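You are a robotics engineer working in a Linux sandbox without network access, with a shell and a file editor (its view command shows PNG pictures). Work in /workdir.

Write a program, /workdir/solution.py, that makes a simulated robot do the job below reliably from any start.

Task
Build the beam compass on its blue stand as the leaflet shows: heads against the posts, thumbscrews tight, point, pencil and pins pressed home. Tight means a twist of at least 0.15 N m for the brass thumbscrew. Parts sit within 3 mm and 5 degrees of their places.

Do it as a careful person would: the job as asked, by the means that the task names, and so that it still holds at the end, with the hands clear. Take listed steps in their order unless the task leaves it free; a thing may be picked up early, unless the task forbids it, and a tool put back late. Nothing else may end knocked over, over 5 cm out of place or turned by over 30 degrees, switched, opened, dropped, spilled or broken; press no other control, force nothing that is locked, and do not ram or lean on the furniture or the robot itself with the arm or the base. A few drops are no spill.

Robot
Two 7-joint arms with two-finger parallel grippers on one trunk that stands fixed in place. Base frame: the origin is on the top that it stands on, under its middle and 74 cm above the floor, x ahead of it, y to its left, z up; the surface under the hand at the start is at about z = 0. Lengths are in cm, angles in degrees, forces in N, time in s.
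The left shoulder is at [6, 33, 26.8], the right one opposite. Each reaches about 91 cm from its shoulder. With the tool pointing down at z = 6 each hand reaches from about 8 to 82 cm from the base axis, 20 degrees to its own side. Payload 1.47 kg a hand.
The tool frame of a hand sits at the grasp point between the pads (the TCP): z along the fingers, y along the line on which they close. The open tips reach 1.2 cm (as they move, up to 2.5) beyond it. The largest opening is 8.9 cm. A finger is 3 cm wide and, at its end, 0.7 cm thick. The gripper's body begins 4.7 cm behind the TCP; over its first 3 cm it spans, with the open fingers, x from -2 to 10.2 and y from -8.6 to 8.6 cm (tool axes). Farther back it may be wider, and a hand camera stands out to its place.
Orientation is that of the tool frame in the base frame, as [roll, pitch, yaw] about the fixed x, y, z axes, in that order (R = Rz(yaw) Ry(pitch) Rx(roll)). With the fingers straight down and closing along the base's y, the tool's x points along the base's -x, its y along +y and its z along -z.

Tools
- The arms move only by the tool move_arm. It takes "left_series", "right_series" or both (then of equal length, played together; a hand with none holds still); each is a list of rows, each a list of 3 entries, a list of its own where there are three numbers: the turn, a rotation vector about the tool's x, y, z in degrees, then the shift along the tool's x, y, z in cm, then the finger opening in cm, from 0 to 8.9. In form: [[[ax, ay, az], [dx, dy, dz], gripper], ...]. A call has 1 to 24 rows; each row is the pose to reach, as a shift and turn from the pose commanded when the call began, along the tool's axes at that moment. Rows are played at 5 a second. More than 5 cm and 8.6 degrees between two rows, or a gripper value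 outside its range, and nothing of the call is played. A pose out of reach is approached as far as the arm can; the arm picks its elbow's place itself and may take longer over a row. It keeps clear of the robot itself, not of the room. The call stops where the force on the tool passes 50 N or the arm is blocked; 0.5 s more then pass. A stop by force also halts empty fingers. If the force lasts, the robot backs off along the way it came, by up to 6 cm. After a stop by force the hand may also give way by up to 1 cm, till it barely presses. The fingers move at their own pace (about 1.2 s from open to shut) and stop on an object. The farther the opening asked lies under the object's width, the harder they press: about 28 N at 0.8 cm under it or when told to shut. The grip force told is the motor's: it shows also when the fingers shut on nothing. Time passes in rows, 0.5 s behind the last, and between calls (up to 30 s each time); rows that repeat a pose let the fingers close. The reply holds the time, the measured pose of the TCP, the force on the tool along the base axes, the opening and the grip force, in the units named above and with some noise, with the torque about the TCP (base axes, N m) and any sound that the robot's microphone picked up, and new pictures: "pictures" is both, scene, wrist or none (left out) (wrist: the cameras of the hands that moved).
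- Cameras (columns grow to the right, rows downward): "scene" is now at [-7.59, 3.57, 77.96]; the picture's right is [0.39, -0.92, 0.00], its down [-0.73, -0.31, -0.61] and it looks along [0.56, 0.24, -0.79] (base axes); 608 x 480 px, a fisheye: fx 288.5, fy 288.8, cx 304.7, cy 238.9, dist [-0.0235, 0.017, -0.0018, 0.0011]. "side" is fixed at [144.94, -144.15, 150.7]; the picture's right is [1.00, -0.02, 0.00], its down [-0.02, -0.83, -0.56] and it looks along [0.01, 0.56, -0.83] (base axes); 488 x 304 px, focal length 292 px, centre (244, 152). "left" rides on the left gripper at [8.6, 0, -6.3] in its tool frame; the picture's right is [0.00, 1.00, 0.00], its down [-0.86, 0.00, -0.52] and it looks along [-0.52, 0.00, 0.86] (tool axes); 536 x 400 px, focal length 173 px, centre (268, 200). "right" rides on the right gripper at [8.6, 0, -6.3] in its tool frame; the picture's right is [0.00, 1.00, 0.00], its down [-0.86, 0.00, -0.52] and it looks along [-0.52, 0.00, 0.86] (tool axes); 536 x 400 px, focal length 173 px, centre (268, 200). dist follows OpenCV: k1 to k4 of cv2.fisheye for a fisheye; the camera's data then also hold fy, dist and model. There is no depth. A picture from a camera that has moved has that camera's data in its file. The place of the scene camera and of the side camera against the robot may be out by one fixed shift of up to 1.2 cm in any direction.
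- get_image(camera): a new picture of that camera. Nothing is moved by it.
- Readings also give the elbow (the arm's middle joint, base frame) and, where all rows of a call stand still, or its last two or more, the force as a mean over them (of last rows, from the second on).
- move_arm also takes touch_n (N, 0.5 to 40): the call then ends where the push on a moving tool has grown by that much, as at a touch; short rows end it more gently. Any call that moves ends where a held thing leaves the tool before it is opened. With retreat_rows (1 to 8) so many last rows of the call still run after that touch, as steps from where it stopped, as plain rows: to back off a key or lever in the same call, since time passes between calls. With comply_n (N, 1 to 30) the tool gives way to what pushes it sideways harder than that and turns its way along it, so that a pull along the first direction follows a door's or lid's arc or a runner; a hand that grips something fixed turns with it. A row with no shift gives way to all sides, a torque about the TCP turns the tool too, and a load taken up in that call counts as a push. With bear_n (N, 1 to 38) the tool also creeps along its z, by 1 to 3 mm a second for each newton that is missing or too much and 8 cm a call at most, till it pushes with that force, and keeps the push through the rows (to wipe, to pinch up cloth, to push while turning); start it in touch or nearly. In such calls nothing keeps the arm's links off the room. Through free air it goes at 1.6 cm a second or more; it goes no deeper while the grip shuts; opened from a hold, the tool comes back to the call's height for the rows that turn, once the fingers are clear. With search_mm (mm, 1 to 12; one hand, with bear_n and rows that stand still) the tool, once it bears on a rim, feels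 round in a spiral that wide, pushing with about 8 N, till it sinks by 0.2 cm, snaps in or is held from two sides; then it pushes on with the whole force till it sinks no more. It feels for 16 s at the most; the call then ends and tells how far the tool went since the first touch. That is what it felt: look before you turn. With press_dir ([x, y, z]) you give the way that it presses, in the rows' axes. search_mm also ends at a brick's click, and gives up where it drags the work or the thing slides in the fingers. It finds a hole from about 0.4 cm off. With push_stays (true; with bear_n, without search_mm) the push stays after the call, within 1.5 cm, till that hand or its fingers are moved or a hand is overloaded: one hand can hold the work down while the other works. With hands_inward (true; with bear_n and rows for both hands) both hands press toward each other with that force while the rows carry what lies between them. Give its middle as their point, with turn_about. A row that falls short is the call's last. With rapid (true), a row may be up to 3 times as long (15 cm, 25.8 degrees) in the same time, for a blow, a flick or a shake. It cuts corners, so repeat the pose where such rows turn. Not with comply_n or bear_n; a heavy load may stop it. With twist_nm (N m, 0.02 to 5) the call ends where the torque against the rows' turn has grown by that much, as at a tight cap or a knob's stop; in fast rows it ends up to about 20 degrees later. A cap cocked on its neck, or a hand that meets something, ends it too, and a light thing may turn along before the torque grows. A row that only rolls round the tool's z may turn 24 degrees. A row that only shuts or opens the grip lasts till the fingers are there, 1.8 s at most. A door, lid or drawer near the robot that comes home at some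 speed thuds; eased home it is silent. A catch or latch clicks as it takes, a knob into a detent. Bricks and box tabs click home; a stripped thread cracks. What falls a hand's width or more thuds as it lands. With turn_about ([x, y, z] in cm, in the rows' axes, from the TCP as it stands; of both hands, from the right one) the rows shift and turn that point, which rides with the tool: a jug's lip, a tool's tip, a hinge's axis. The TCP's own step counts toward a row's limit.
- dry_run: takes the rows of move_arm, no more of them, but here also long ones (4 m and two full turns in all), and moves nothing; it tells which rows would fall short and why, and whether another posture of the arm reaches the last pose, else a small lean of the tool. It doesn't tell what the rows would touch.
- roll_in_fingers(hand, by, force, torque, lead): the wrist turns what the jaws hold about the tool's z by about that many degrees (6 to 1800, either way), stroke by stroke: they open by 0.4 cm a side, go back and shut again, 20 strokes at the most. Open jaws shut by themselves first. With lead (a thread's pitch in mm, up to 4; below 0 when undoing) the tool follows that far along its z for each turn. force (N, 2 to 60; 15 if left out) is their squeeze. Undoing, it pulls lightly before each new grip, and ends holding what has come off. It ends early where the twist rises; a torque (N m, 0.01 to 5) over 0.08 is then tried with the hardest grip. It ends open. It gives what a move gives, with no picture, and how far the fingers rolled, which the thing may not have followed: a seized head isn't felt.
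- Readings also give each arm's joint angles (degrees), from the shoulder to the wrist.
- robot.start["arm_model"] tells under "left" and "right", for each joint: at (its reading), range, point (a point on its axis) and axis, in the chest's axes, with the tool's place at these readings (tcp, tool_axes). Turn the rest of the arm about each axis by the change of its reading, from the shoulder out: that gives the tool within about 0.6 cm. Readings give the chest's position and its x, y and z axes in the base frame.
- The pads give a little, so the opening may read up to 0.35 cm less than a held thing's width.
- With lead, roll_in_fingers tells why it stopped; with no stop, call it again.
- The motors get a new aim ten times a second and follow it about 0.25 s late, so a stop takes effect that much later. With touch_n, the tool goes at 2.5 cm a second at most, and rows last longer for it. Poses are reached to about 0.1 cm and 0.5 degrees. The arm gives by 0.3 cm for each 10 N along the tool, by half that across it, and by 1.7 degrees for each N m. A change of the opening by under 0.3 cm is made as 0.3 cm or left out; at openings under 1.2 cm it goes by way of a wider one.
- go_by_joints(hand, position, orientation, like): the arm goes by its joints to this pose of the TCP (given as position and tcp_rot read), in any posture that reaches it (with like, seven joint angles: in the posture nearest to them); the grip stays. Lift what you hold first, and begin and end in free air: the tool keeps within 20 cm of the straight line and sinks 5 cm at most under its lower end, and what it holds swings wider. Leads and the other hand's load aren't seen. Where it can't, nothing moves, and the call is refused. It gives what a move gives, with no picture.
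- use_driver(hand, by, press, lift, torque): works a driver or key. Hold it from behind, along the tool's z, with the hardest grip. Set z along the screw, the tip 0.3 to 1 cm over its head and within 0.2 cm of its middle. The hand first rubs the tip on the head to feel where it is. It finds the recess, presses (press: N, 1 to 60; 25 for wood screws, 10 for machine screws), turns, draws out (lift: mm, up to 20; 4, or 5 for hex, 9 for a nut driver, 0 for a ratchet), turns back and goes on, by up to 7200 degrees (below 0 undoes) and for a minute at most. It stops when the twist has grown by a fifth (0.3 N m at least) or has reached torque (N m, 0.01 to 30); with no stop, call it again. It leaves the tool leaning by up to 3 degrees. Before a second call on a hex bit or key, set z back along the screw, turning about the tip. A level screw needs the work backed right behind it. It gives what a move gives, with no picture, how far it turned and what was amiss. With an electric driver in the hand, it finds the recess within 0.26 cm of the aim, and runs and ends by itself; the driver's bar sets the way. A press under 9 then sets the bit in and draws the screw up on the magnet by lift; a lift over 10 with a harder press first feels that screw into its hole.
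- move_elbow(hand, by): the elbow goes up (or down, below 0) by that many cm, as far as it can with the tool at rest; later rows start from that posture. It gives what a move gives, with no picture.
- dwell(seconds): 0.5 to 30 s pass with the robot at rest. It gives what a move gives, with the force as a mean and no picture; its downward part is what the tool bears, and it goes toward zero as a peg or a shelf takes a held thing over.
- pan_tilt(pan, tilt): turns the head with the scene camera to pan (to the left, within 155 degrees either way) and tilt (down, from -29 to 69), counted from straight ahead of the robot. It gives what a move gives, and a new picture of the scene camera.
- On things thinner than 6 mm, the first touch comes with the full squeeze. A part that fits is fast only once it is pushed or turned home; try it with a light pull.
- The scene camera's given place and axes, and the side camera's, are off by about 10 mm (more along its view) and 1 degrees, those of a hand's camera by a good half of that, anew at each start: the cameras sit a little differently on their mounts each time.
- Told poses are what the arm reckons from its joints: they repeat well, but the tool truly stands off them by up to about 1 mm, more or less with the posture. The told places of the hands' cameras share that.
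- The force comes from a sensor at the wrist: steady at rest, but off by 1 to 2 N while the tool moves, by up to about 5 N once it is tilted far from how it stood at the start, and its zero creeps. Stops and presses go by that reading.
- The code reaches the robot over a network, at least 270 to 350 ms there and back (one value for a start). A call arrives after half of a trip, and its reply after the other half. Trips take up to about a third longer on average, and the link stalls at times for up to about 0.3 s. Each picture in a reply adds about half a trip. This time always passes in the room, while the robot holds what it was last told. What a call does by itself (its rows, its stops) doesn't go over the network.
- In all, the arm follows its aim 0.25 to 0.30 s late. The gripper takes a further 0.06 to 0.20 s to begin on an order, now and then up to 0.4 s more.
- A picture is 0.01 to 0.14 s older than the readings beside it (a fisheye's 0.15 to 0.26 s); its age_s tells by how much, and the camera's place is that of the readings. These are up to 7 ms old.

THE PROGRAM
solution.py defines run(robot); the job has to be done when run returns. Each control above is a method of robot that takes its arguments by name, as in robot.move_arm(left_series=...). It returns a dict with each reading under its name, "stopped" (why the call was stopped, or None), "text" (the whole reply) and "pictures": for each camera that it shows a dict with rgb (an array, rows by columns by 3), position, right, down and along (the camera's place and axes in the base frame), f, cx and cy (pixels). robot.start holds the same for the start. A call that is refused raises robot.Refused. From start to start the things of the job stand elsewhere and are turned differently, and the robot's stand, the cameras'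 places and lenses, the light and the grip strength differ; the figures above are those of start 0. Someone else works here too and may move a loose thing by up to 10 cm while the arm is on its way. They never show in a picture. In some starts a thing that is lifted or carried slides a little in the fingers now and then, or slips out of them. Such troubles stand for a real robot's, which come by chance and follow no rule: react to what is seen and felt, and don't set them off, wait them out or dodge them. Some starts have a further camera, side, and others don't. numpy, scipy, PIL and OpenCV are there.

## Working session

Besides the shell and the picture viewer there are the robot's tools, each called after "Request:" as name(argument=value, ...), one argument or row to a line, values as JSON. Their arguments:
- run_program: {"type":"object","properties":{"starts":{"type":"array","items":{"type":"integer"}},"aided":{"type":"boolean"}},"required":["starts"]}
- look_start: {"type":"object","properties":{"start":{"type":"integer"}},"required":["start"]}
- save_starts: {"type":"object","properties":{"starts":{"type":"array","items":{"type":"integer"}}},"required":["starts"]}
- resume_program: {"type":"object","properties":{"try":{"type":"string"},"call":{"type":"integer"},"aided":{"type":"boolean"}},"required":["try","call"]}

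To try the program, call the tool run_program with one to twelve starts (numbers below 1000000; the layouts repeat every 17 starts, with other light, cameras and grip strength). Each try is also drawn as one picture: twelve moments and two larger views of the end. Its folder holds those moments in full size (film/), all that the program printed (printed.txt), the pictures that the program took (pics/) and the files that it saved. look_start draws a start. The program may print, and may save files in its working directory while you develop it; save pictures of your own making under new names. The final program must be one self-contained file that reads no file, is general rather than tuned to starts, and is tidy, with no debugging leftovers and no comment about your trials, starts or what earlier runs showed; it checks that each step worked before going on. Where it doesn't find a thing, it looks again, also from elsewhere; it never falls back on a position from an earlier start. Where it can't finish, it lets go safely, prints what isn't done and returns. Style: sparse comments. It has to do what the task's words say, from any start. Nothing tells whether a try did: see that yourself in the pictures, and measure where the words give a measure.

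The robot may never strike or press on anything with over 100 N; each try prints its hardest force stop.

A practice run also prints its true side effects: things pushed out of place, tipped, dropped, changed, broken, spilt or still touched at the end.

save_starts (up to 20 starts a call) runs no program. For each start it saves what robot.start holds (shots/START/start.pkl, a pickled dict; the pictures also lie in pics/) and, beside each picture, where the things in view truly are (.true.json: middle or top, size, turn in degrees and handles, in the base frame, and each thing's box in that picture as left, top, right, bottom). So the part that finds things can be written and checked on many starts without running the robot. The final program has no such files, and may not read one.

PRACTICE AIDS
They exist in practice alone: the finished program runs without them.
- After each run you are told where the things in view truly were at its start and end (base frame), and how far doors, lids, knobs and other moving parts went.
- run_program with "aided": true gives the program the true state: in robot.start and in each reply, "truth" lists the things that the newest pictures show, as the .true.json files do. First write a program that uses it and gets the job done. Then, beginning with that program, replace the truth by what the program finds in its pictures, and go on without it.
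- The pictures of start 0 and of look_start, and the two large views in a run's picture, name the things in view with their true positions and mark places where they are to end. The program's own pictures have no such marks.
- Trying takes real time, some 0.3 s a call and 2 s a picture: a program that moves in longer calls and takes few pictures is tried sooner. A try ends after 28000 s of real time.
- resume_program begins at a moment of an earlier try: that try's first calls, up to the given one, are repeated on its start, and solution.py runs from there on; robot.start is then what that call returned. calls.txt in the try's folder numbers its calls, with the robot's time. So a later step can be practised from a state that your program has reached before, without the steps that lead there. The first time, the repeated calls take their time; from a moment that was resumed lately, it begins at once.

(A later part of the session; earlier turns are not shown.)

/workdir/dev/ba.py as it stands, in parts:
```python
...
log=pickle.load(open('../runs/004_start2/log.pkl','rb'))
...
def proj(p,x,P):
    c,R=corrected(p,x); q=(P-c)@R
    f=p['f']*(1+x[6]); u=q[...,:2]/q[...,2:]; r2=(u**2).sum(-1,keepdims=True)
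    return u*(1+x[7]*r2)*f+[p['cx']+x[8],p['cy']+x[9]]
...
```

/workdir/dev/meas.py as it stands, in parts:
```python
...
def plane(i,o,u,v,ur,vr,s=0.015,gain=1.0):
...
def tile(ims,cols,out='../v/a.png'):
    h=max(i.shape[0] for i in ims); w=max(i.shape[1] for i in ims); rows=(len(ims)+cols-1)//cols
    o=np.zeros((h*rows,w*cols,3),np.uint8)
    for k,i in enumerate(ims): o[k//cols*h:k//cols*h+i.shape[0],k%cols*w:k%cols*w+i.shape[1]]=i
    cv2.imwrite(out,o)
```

View /workdir/v/a.png

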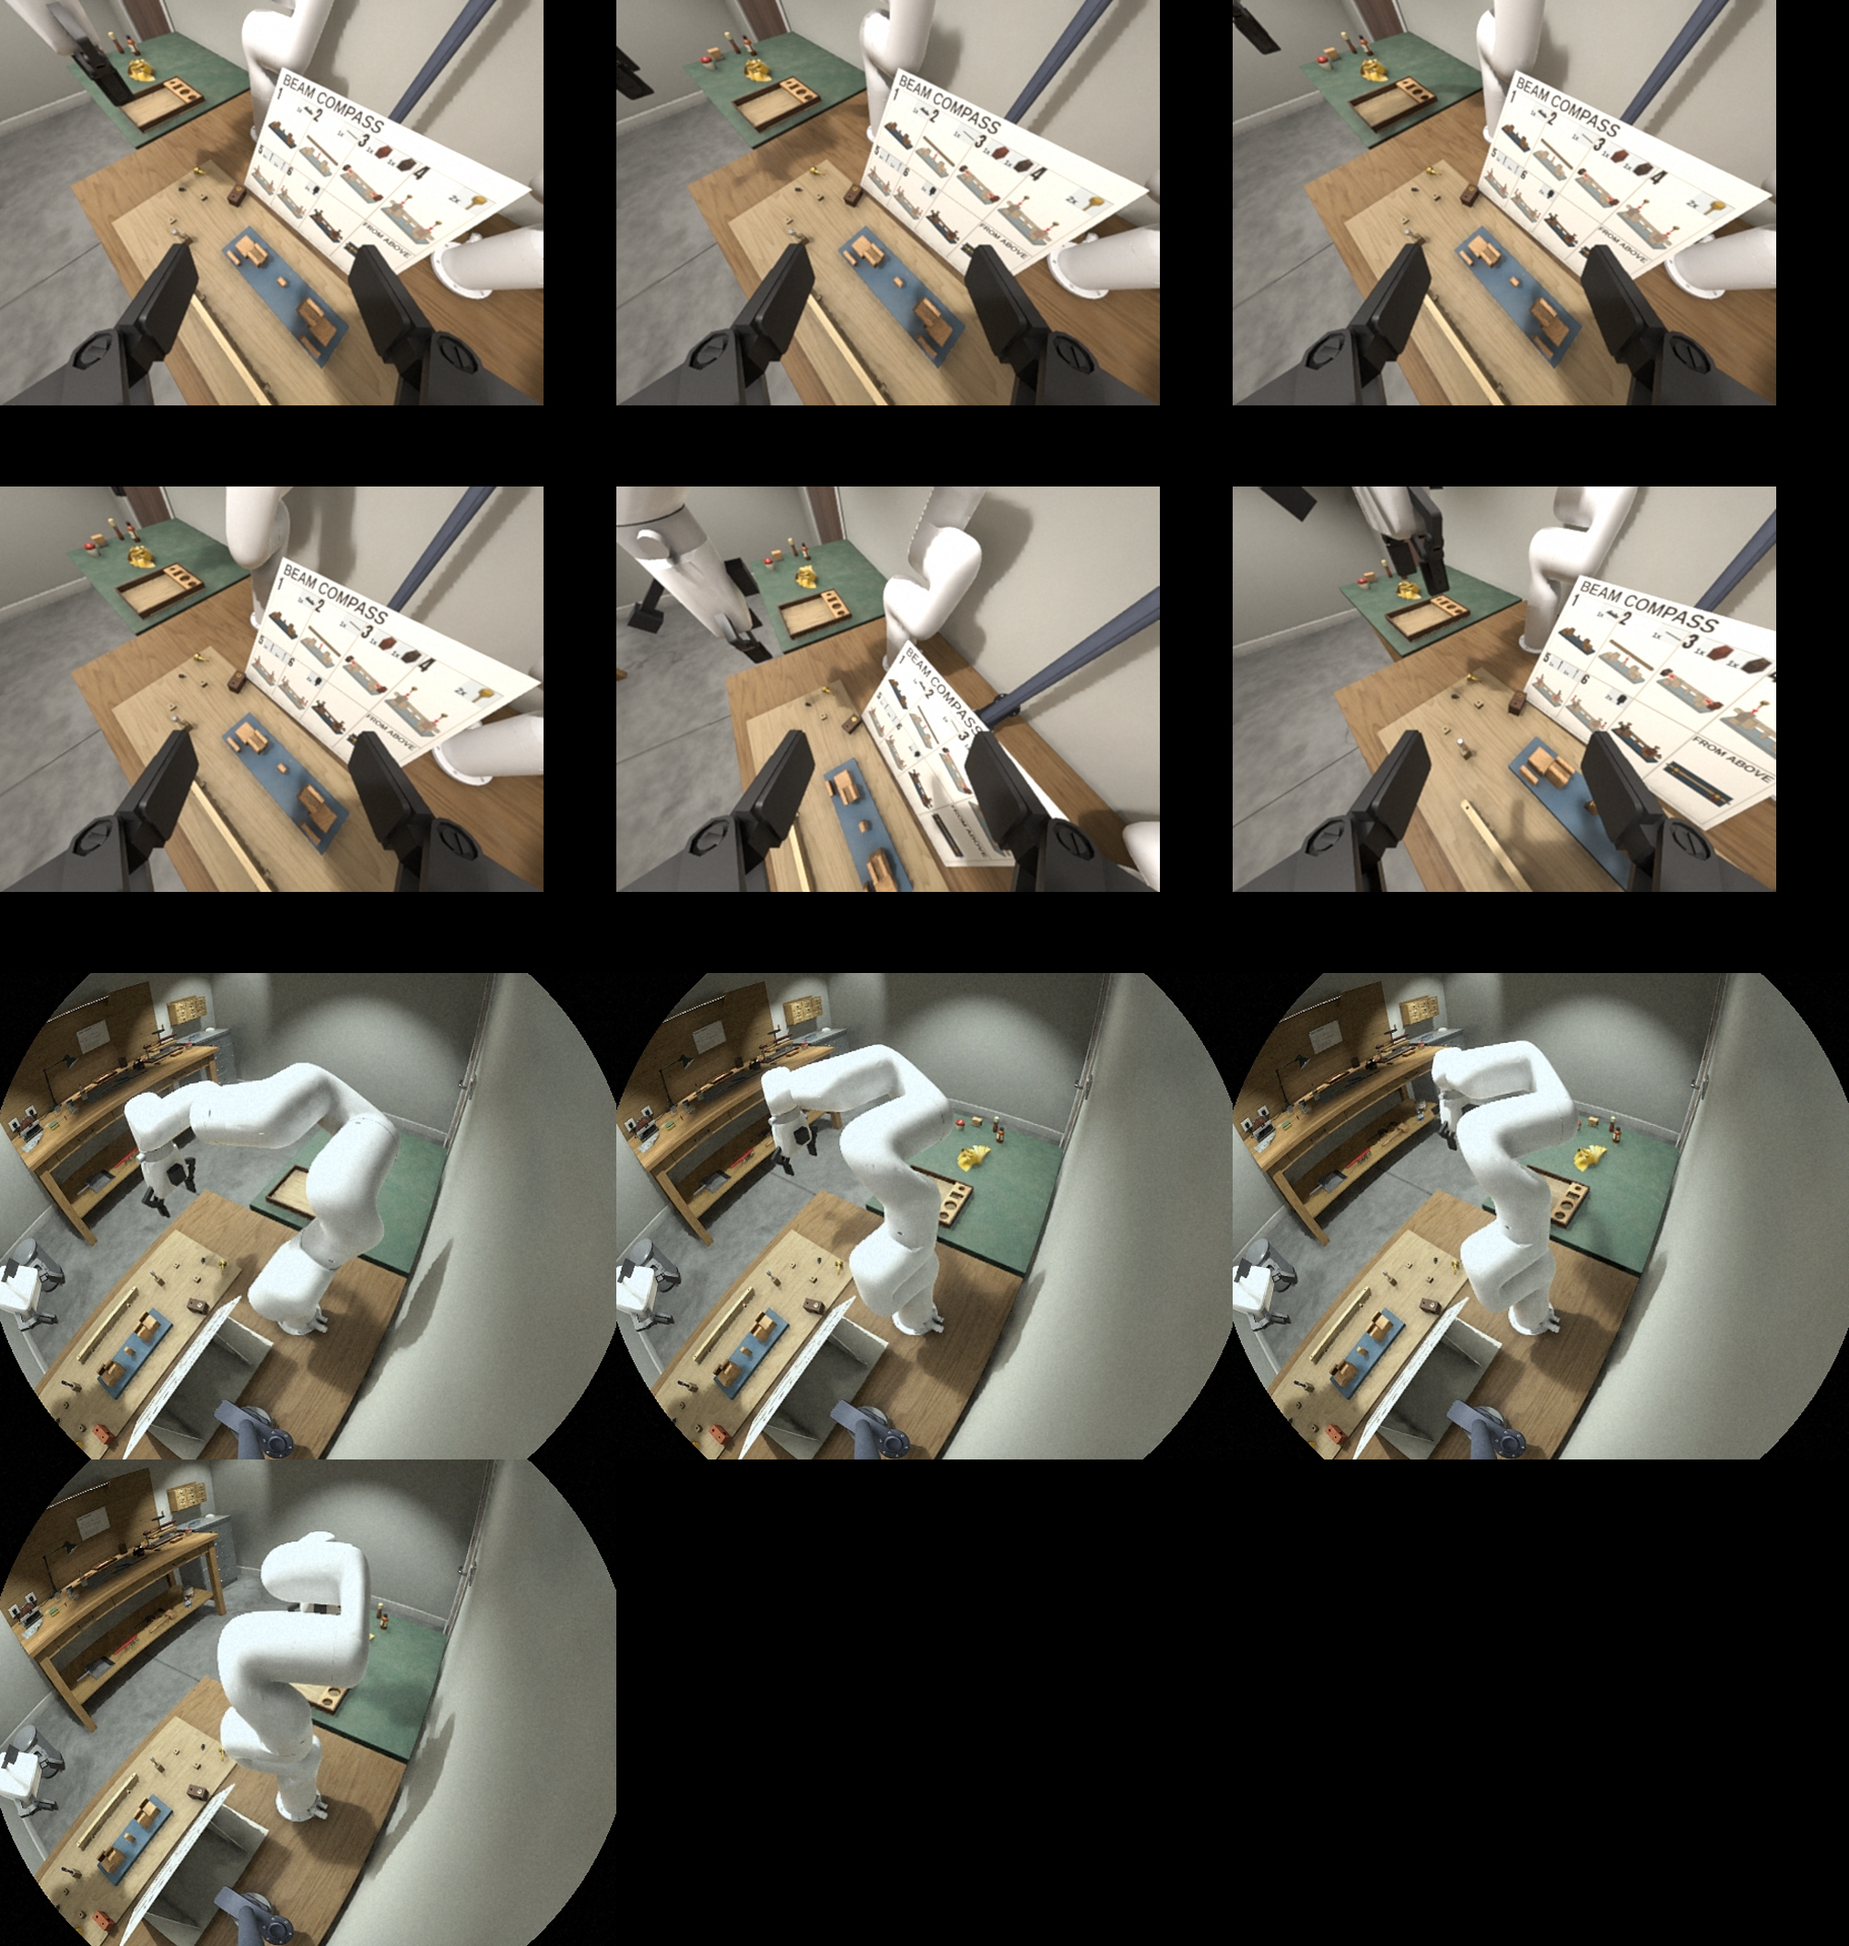

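```bash
cd /workdir/dev; python3 - <<'E'
from meas import *
import math
def ax(d): return [math.cos(math.radians(d)),math.sin(math.radians(d)),0]
ims=[plane(20,[31.6,-18.9,4.5],ax(20),ax(-70),(-3.5,3.5),(-2.5,2.5),0.012,1.6),
plane(22,[31.6-1.5*ax(-70)[0]*1,-18.9-1.5*ax(-70)[1]*1,0],ax(20),[0,0,-1],(-3.5,3.5),(-5.5,0),0.012,2.6),
plane(52,[31,30.6,4.5],ax(2),ax(-88),(-3.5,3.5),(-2.5,2.5),0.012,1.2),
plane(25,[33.7,-33.5,1.7],ax(-58),ax(32),(-3.5,3.5),(-2.5,2.5),0.012),
plane(28,[41.4,-32.3,1.5],ax(-54),ax(36),(-3.5,3.5),(-2.5,2.5),0.012),
plane(19,[54,-8,3.6],[0,1,0],[1,0,0],(-4,3),(-2.5,2.5),0.012),
plane(18,[53.4,5,0],[0,1,0],[0,0,-1],(-3.5,3.5),(-5,0),0.012,1.3),
plane(31,[53.4,-8,0],[0,1,0],[0,0,-1],(-4,3),(-5,0),0.012,1.3),
plane(28,[38.5,-26,3.1],[0,1,0],[1,0,0],(-3.5,3.5),(-2.5,2.5),0.012),
]
tile(ims,3)
ims=[plane(31,[48.5,-18,0],[0,1,0],[0,0,-1],(-2,2),(-10,0),0.012,1.2),plane(32,[48.5,-18,0],ax(20),[0,0,-1],(-2,2),(-10,0),0.012,1.2),plane(57,[48.5,28,0],[0,1,0],[0,0,-1],(-2,2),(-10,0),0.012,1.2),
plane(31,[47.7,-18,0],[0,1,0],[0,0,-1],(-10,2),(-10,0),0.012,1.2)]
tile(ims[:3]+[ims[3][:,:333],ims[3][:,-333:]],5,'../v/b.png')
E
```

```text
(no output)
```

View /workdir/v/a.png

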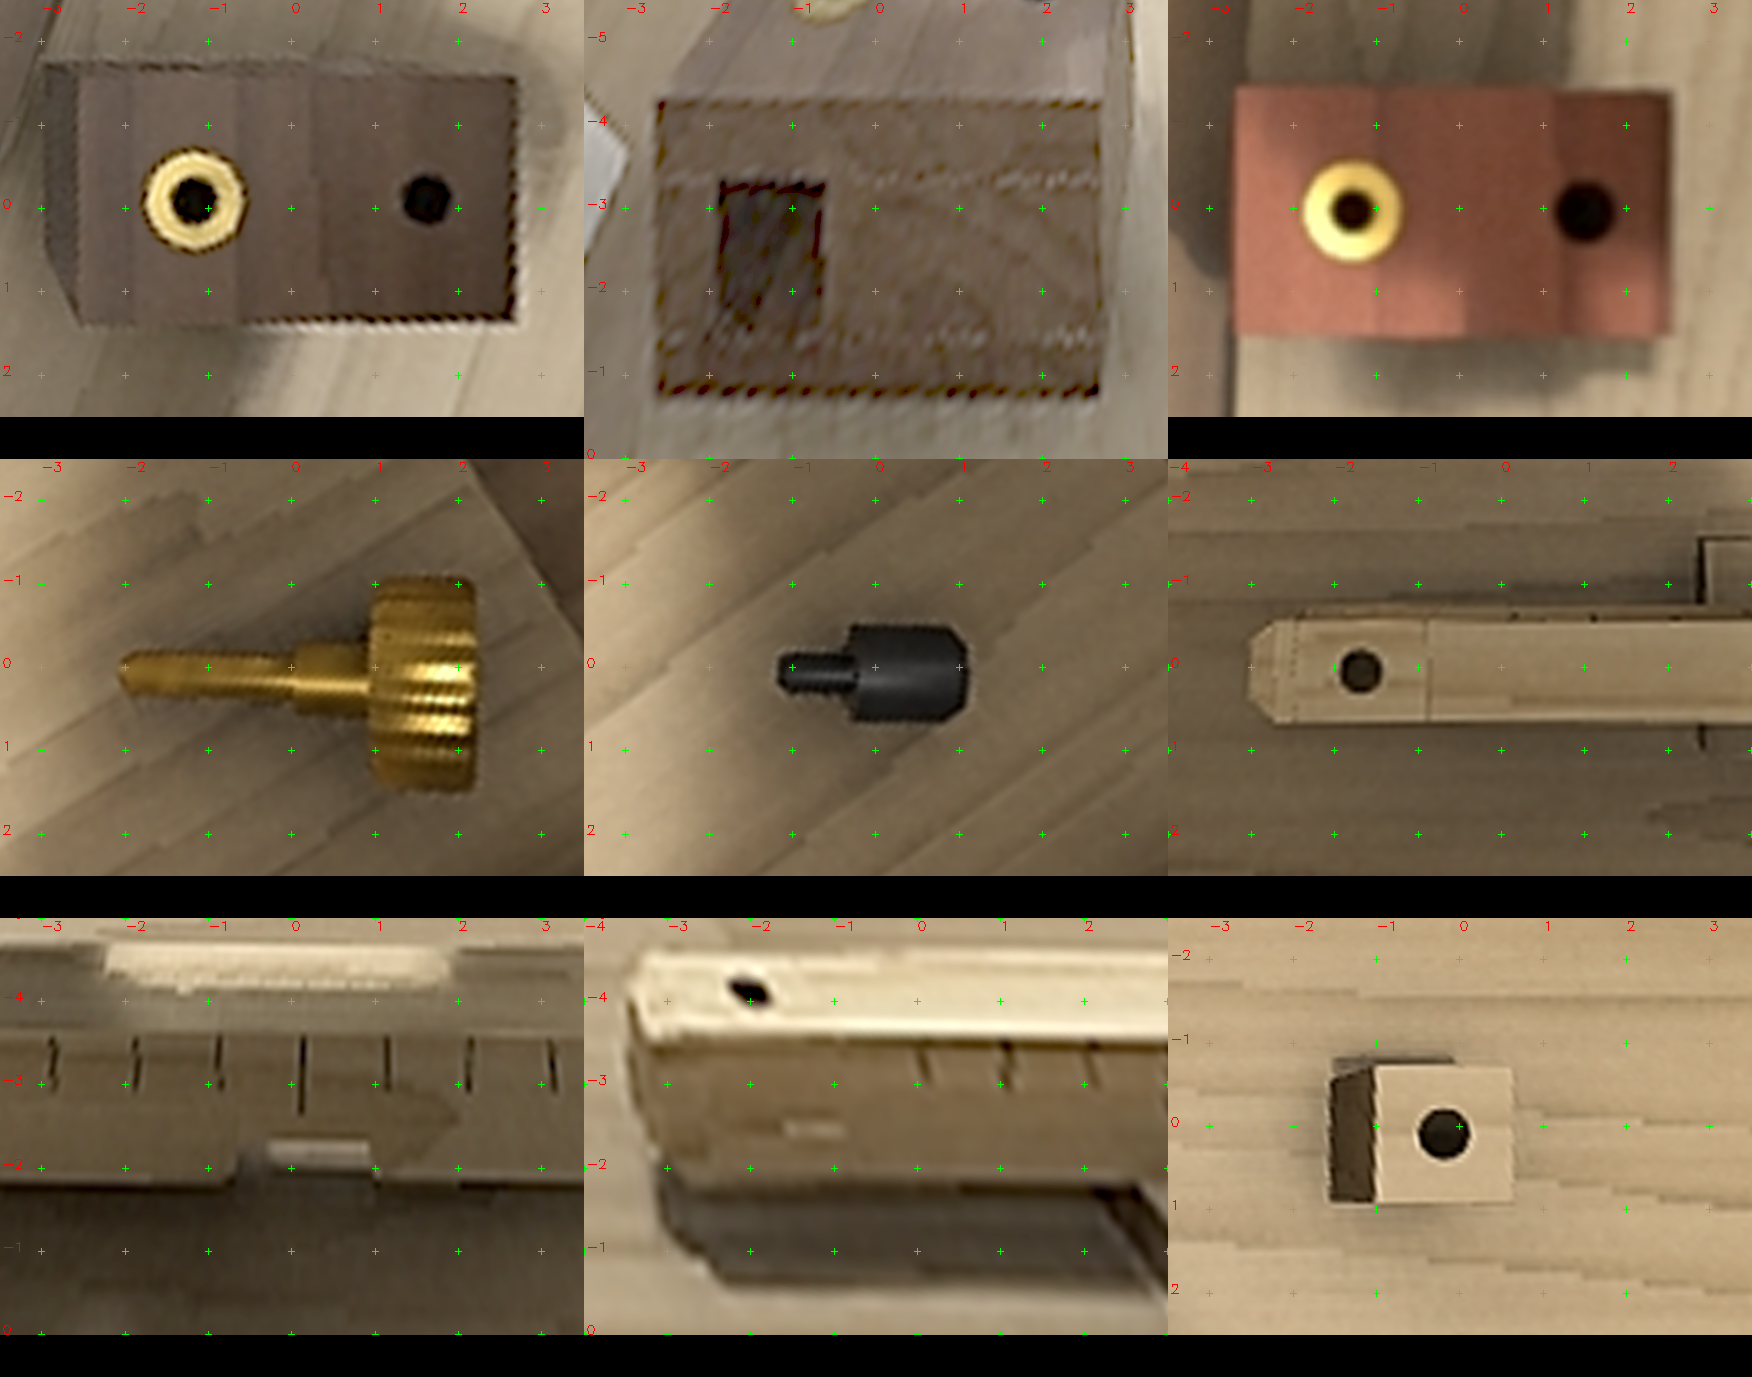

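View /workdir/v/b.png

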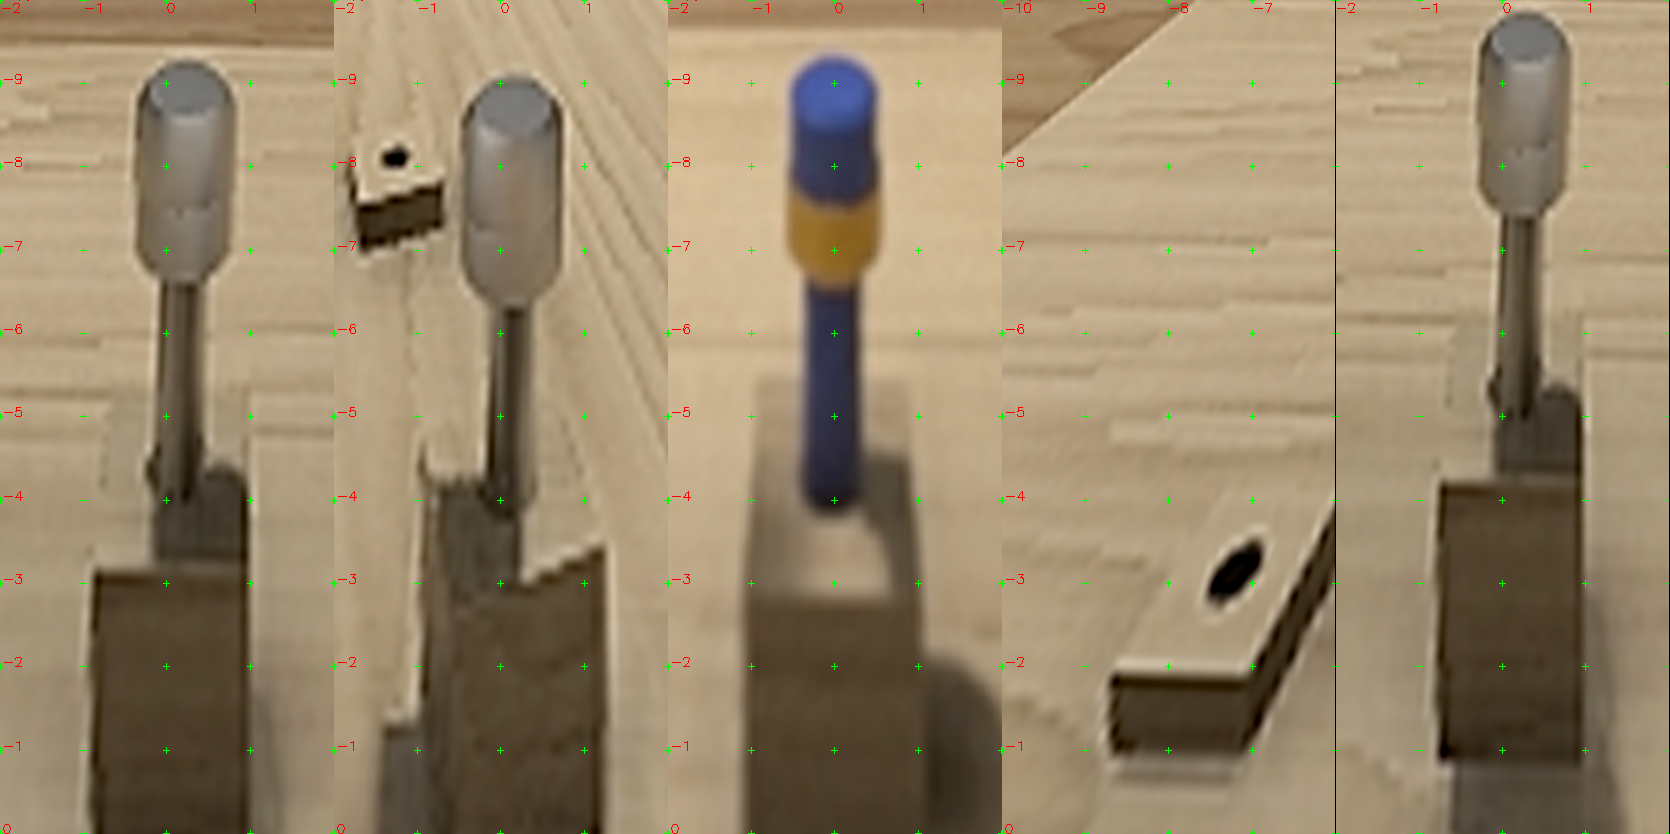

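```bash
cd /workdir/dev; python3 - <<'E'
from meas import *
import json
np.set_printoptions(suppress=True,precision=2,linewidth=200)
ims=[]
for k,s in [(0,'left'),(11,'left'),(11,'right'),(13,'left'),(7,'right'),(5,'right'),(16,'right'),(3,'right')]:
    p=pickle.load(open(f'../shots/{k}/start.pkl','rb'))['pictures'][s]
    Xg,Yg=np.meshgrid(np.arange(30,58,.5),np.arange(-35,35,.5)); uv=proj(p,np.zeros(10),np.stack([Xg,Yg,Xg*0+.9],-1)).reshape(-1,2).astype(int)
    uv=uv[(uv[:,0]>0)&(uv[:,0]<536)&(uv[:,1]>0)&(uv[:,1]<230)]
    w=np.median(p['rgb'][uv[:,1],uv[:,0]],0); print(k,s,w)
    c=np.log((cv2.GaussianBlur(p['rgb'].astype(np.float32),(0,0),.6)+6)/(w+6))[:240]
    r=c[...,0]-c[...,1]; b=c[...,2]-c[...,1]
    g=lambda a:cv2.cvtColor(np.clip(128+a,0,255).astype(np.uint8),8)
    ims+=[p['rgb'][:240,:,::-1],g(r*250),g(b*200),g(c[...,1]*100)]
tile(ims,4)
E
```

```text
0 left [160. 140. 110.]
11 left [155. 136. 110.]
11 right [171. 150. 117.]
13 left [184. 155. 113.]
7 right [174. 146. 110.]
5 right [175. 163. 131.]
16 right [189. 163. 126.]
3 right [191. 161. 117.]
```

View /workdir/v/a.png

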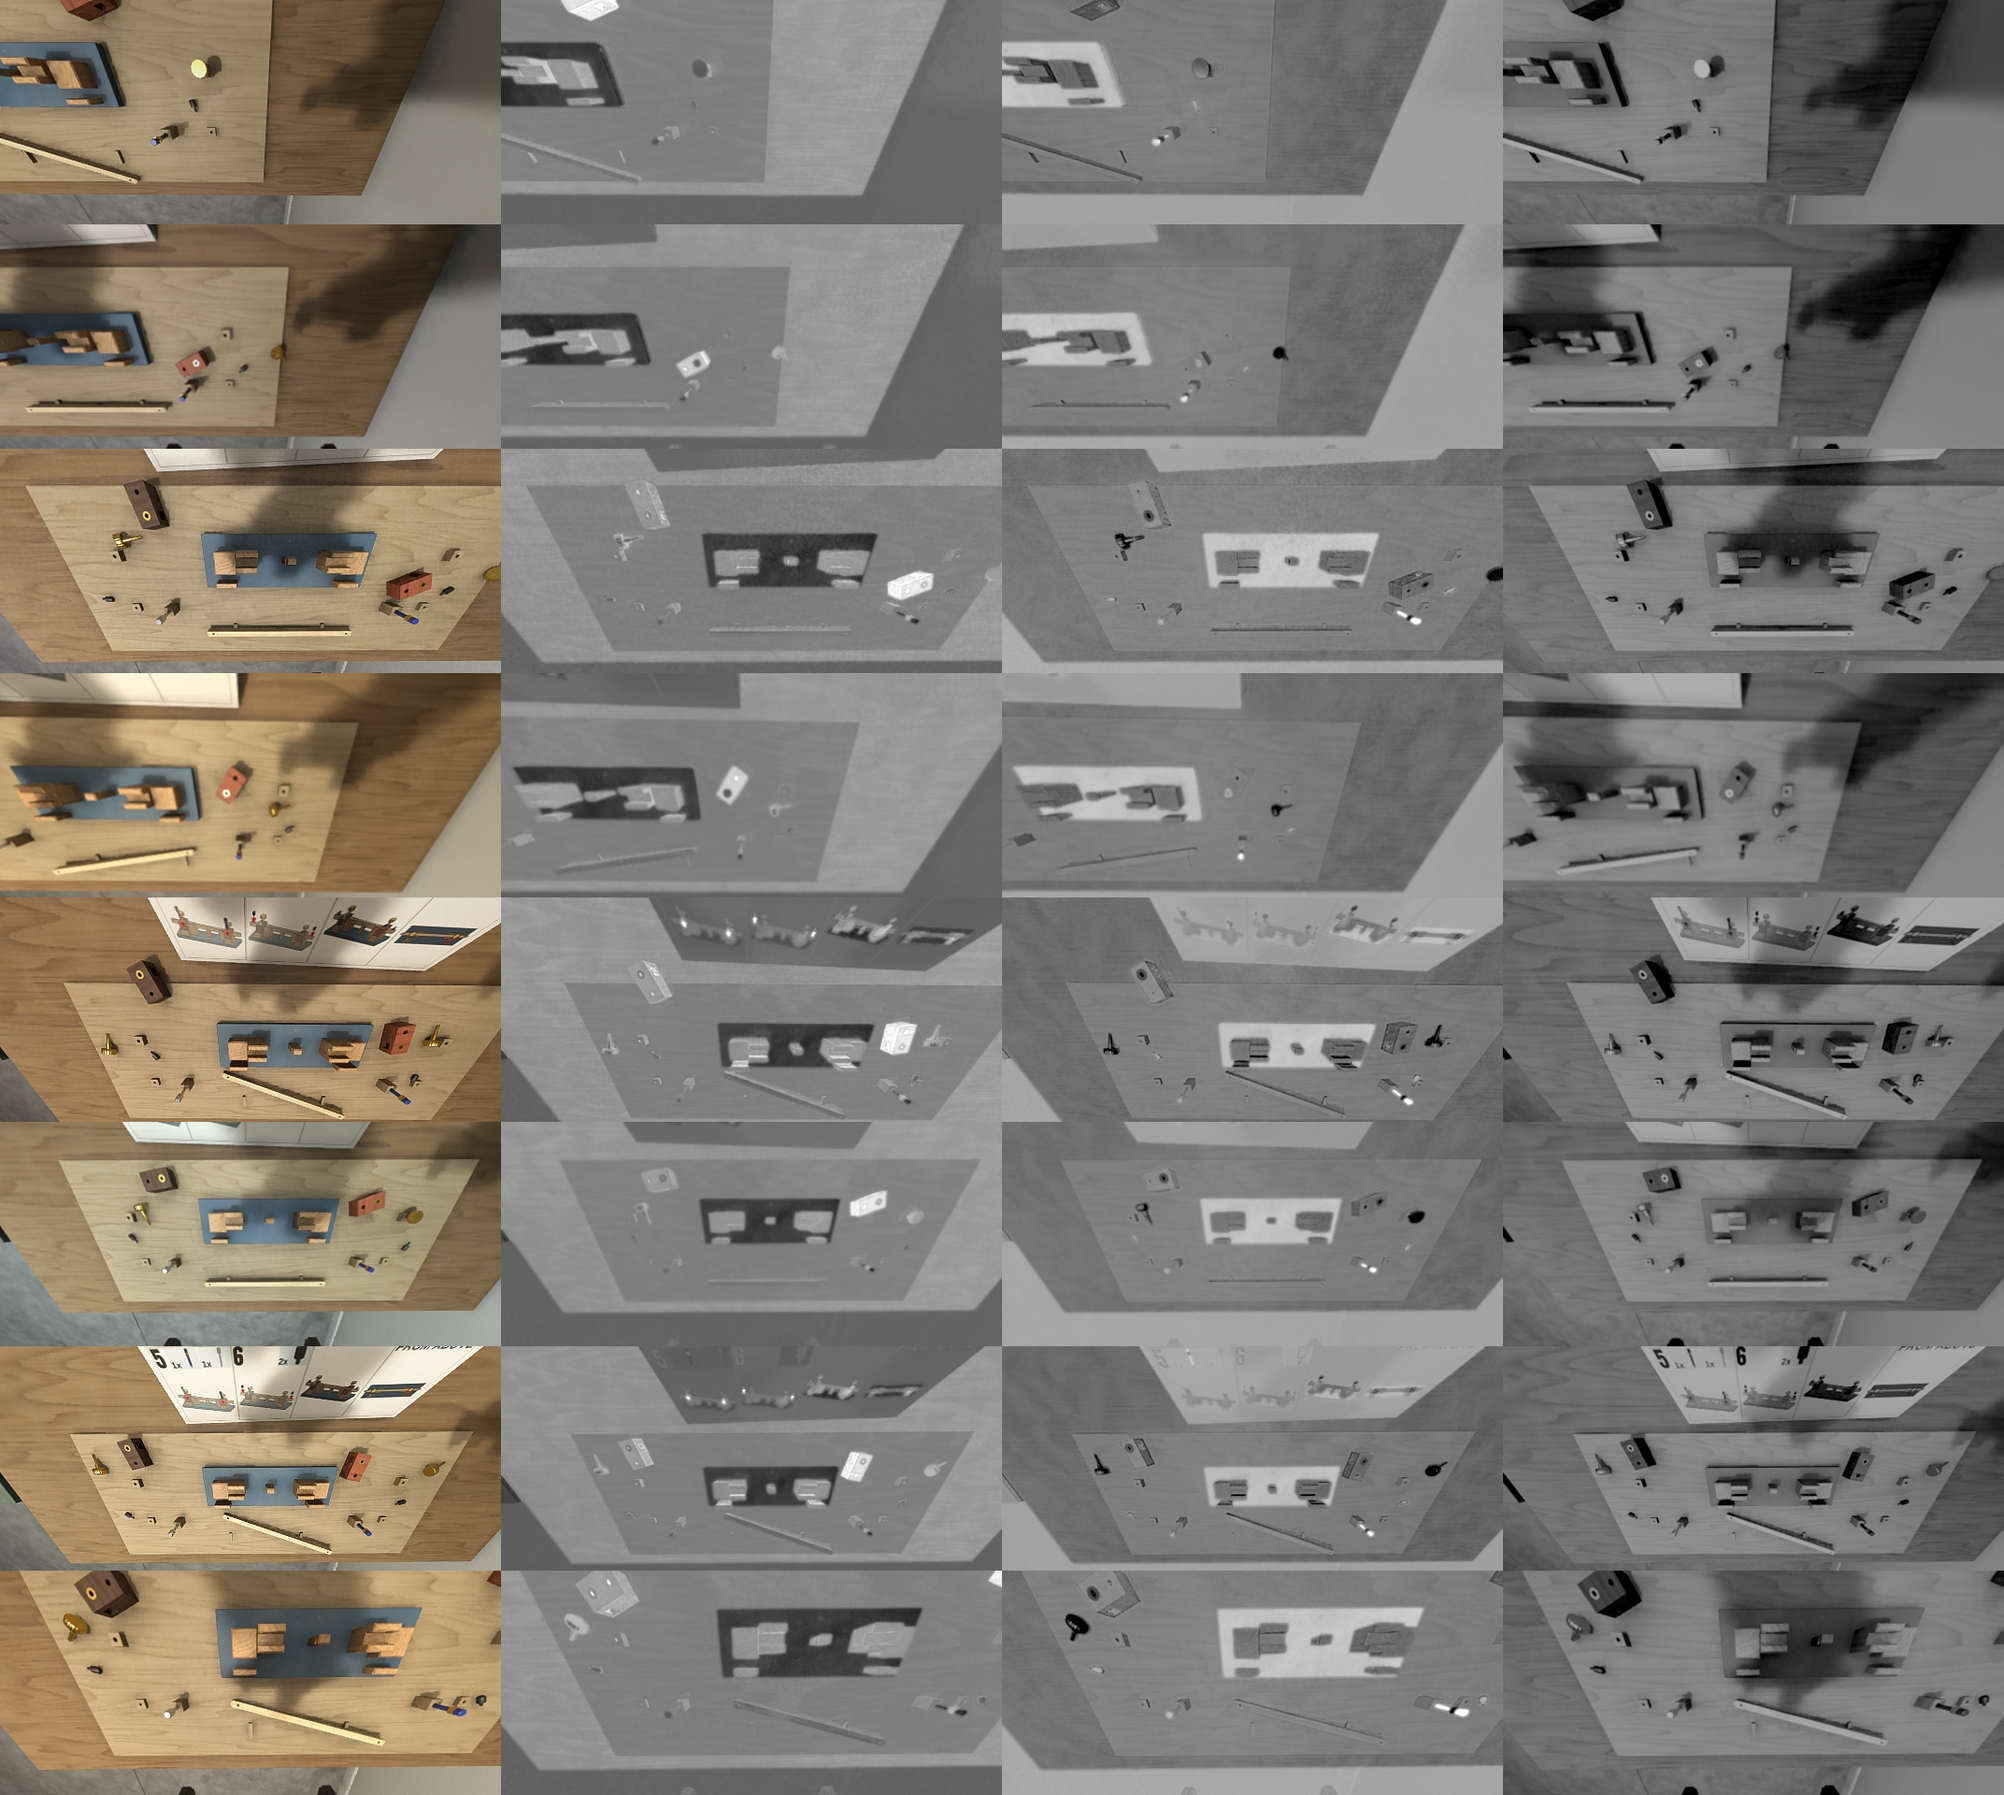

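```bash
cd /workdir; ls; ls dev; cat dev/kin0.py; cat dev/meas.py; cat dev/up.py
```

```text
d2
d3
d4
dev
pics
runs
shots
solution.py
start0
tab.py
v
ba.py
base0.py
cal2.pkl
ex1.py
ex2.py
ex3.py
ex4.py
kin0.py
meas.py
up.py
import math, pickle, time
import numpy as np
import cv2
from scipy.spatial.transform import Rotation
X, Y, Z = np.eye(3)
def rot(axis, deg):
    x, y, z = axis
    c, s = math.cos(math.radians(deg)), math.sin(math.radians(deg)); t = 1 - c
    return np.array([[c + x*x*t, x*y*t - z*s, x*z*t + y*s], [x*y*t + z*s, c + y*y*t, y*z*t - x*s], [x*z*t - y*s, y*z*t + x*s, c + z*z*t]])
def rotvec(R): return np.degrees(cv2.Rodrigues(np.ascontiguousarray(R))[0].ravel())
def down(yaw, tilt=0., roll=0.):
    """tool z down, camera side (tool x) toward azimuth yaw; tilt raises the camera side"""
    return rot(Z, yaw) @ np.diag([1., -1., -1.]) @ rot(Y, tilt) @ rot(X, roll)
class Chain:
    def __init__(s, m, chest):
        s.at = np.array(m['at']); s.lo, s.hi = np.array(m['range']).T
        s.P = np.array(m['point']) + chest; A = np.array(m['axis']); s.A = A / np.linalg.norm(A, axis=1)[:, None]
        s.t = np.array(m['tcp']) + chest; s.T = Rotation.from_matrix(np.array(m['tool_axes']).T).as_matrix()
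        s.spin = np.sign(s.fk(np.zeros(7))[3][0, 2])
    def fk(s, q):
        R, p = np.eye(3), np.zeros(3); pts, ax = np.empty((7, 3)), np.empty((7, 3))
        for i in range(7):
            pts[i] = R @ s.P[i] + p; ax[i] = R @ s.A[i]
            R = R @ rot(s.A[i], q[i] - s.at[i]); p = pts[i] - R @ s.P[i]
        return R @ s.t + p, R @ s.T, pts, ax
    def ik(s, p, R, q, free=(0, 1, 3, 4, 5, 6)):
        q = np.array(q, float); free = list(free)
        for _ in range(40):
            t, T, pts, ax = s.fk(q)
            e = np.r_[p - t, 20 * np.radians(Rotation.from_matrix(R @ T.T).as_rotvec(degrees=True))]
            if e @ e < 1e-4:
                q[::2] = (q[::2] + 180) % 360 - 180
                return q
            J = np.vstack([np.cross(ax, t - pts).T, 20 * ax.T])[:, free]
            d = np.degrees(J.T @ np.linalg.solve(J @ J.T + .5 * np.eye(6), e))
            q[free] += d * min(1, 30 / abs(d).max())
    def postures(s, p, R):
        out = []
        w = p - 24.7 * R[:, 2] - s.P[0]; az = s.spin * math.degrees(math.atan2(w[1], w[0]))
        for j3 in (0, -25, 25, -50, 50):
            for j5, j6 in ((0, 70), (90, 80), (-90, 80), (0, -40)):
                q = np.array([az - j3, 10, j3, 110, j5, j6, 0.])
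                T = s.fk(q)[1]; q[6] = s.spin * math.degrees(math.atan2(R[:, 0] @ T[:, 1], R[:, 0] @ T[:, 0]))
                q = s.ik(p, R, q)
                if q is not None and (q > s.lo).all() and (q < s.hi).all() and not any(abs(q - o).max() < 2 for o in out): out.append(q)
        return out
class Arm:
    def __init__(s, robot, side):
        s.robot, s.side = robot, side; s.g = 8.9
        s.chain = Chain(robot.start['arm_model'][side], np.array(robot.start['chest position']))
        s.read(robot.start)
    def read(s, r):
        s.r = r; s.p = np.array(r[s.side + '_position'], float)
        s.R = Rotation.from_euler('xyz', r[s.side + '_tcp_rot'], degrees=True).as_matrix(); s.q = np.array(r[s.side + '_joint angles'])
        s.f = np.array(r[s.side + '_contact_force']); s.w = r[s.side + '_width']
        for l in r['text'].split('\n'):
            if 'leant' in l or 'reach' in l: print('  !!', l)
        return r
    def go(s, p=None, R=None, g=None, step=4.0, astep=8.0, hold=0, **kw):
        p = s.p if p is None else np.array(p, float); R = s.R if R is None else R
        if g is not None: s.g = g
        while True:
            d = s.R.T @ (p - s.p); w = Rotation.from_matrix(s.R.T @ R).as_rotvec(degrees=True)
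            n = max(1, math.ceil(np.linalg.norm(d) / step), math.ceil(np.linalg.norm(w) / astep)); m = min(n, 24 - hold)
            rows = [[(w * k / n).tolist(), (d * k / n).tolist(), s.g] for k in range(1, m + 1)]
            k2 = dict(kw)
            if m == n: rows += [rows[-1]] * hold
            else: k2.pop('pictures', None)
            r = s.read(s.robot.move_arm(**{s.side + '_series': rows}, **k2))
            if r['stopped']: print('  stopped', r['stopped'])
            if r['stopped'] or m == n: return r
    def jump(s, p, R):
        p = np.array(p, float); qs = s.chain.postures(p, R)
        q = min(qs, key=lambda q: abs(q[2]) + .3 * abs(q[4]) + 5 * np.maximum(0, 30 - np.minimum(q - s.chain.lo, s.chain.hi - q)).sum() + (100 if q[5] < 10 else 0))
        t0, q0 = s.r['time'], s.q
        r = s.read(s.robot.go_by_joints(hand=s.side, position=p.tolist(), orientation=Rotation.from_matrix(R).as_euler('xyz', degrees=True).tolist(), like=q.tolist()))
        print('jump', s.side, q0, '->', q.round(), 'got', s.q, 'err', (s.p - p).round(2), 'dt', round(r['time'] - t0, 1), r['text'].split('\n')[0])
        return r
from ba import *
XR=np.array([0.5792,0.0696,-0.7561,-0.2294,0.1093,-0.8483,0,0,0,0]); XL=np.array([-0.0646,0.1652,0.9317,0.0032,-0.1942,-0.2978,0,0,0,0])
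def pic(i):
    s=log[i]['side']; p=dict(log[i]['pictures'][s]); p['position']=p['position']-np.array([0,0,0.124 if s=='right' else 0.02]); return p,(XR if s=='right' else XL)
def plane(i,o,u,v,ur,vr,s=0.015,gain=1.0):
    p,x=pic(i); U,V=np.meshgrid(np.arange(*ur,s),np.arange(*vr,s))
    P=np.array(o,float)+U[...,None]*np.array(u,float)+V[...,None]*np.array(v,float)
    uv=proj(p,x,P).astype(np.float32)
    im=cv2.remap(p['rgb'][...,::-1].copy(),uv[...,0],uv[...,1],cv2.INTER_CUBIC)
    im=(255*(im/255.)**(1/gain)).astype(np.uint8)
    for a in range(int(np.ceil(ur[0])),int(np.floor(ur[1]))+1):
        for b in range(int(np.ceil(vr[0])),int(np.floor(vr[1]))+1):
            q=(int((a-ur[0])/s),int((b-vr[0])/s)); cv2.drawMarker(im,q,(0,255,0),0,7)
        cv2.putText(im,str(a),(int((a-ur[0])/s),12),0,.45,(0,0,255))
    for b in range(int(np.ceil(vr[0])),int(np.floor(vr[1]))+1): cv2.putText(im,str(b),(2,int((b-vr[0])/s)),0,.45,(0,0,255))
    return im
def tile(ims,cols,out='../v/a.png'):
    h=max(i.shape[0] for i in ims); w=max(i.shape[1] for i in ims); rows=(len(ims)+cols-1)//cols
    o=np.zeros((h*rows,w*cols,3),np.uint8)
    for k,i in enumerate(ims): o[k//cols*h:k//cols*h+i.shape[0],k%cols*w:k%cols*w+i.shape[1]]=i
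    cv2.imwrite(out,o)
import sys,cv2,numpy as np
# up.py out scale cols file[:x0,y0,x1,y1] ...
out,sc,cols=sys.argv[1],float(sys.argv[2]),int(sys.argv[3])
ims=[]
for a in sys.argv[4:]:
    f,*b=a.split(':'); im=cv2.imread(f)
    if b:
        x0,y0,x1,y1=map(int,b[0].split(',')); im=im[y0:y1,x0:x1]
    ims.append(cv2.resize(im,None,fx=sc,fy=sc,interpolation=cv2.INTER_CUBIC))
h=max(i.shape[0] for i in ims); w=max(i.shape[1] for i in ims)
rows=(len(ims)+cols-1)//cols
o=np.zeros((h*rows,w*cols,3),np.uint8)
for k,i in enumerate(ims): o[k//cols*h:k//cols*h+i.shape[0],k%cols*w:k%cols*w+i.shape[1]]=i
cv2.imwrite(out,o)
```

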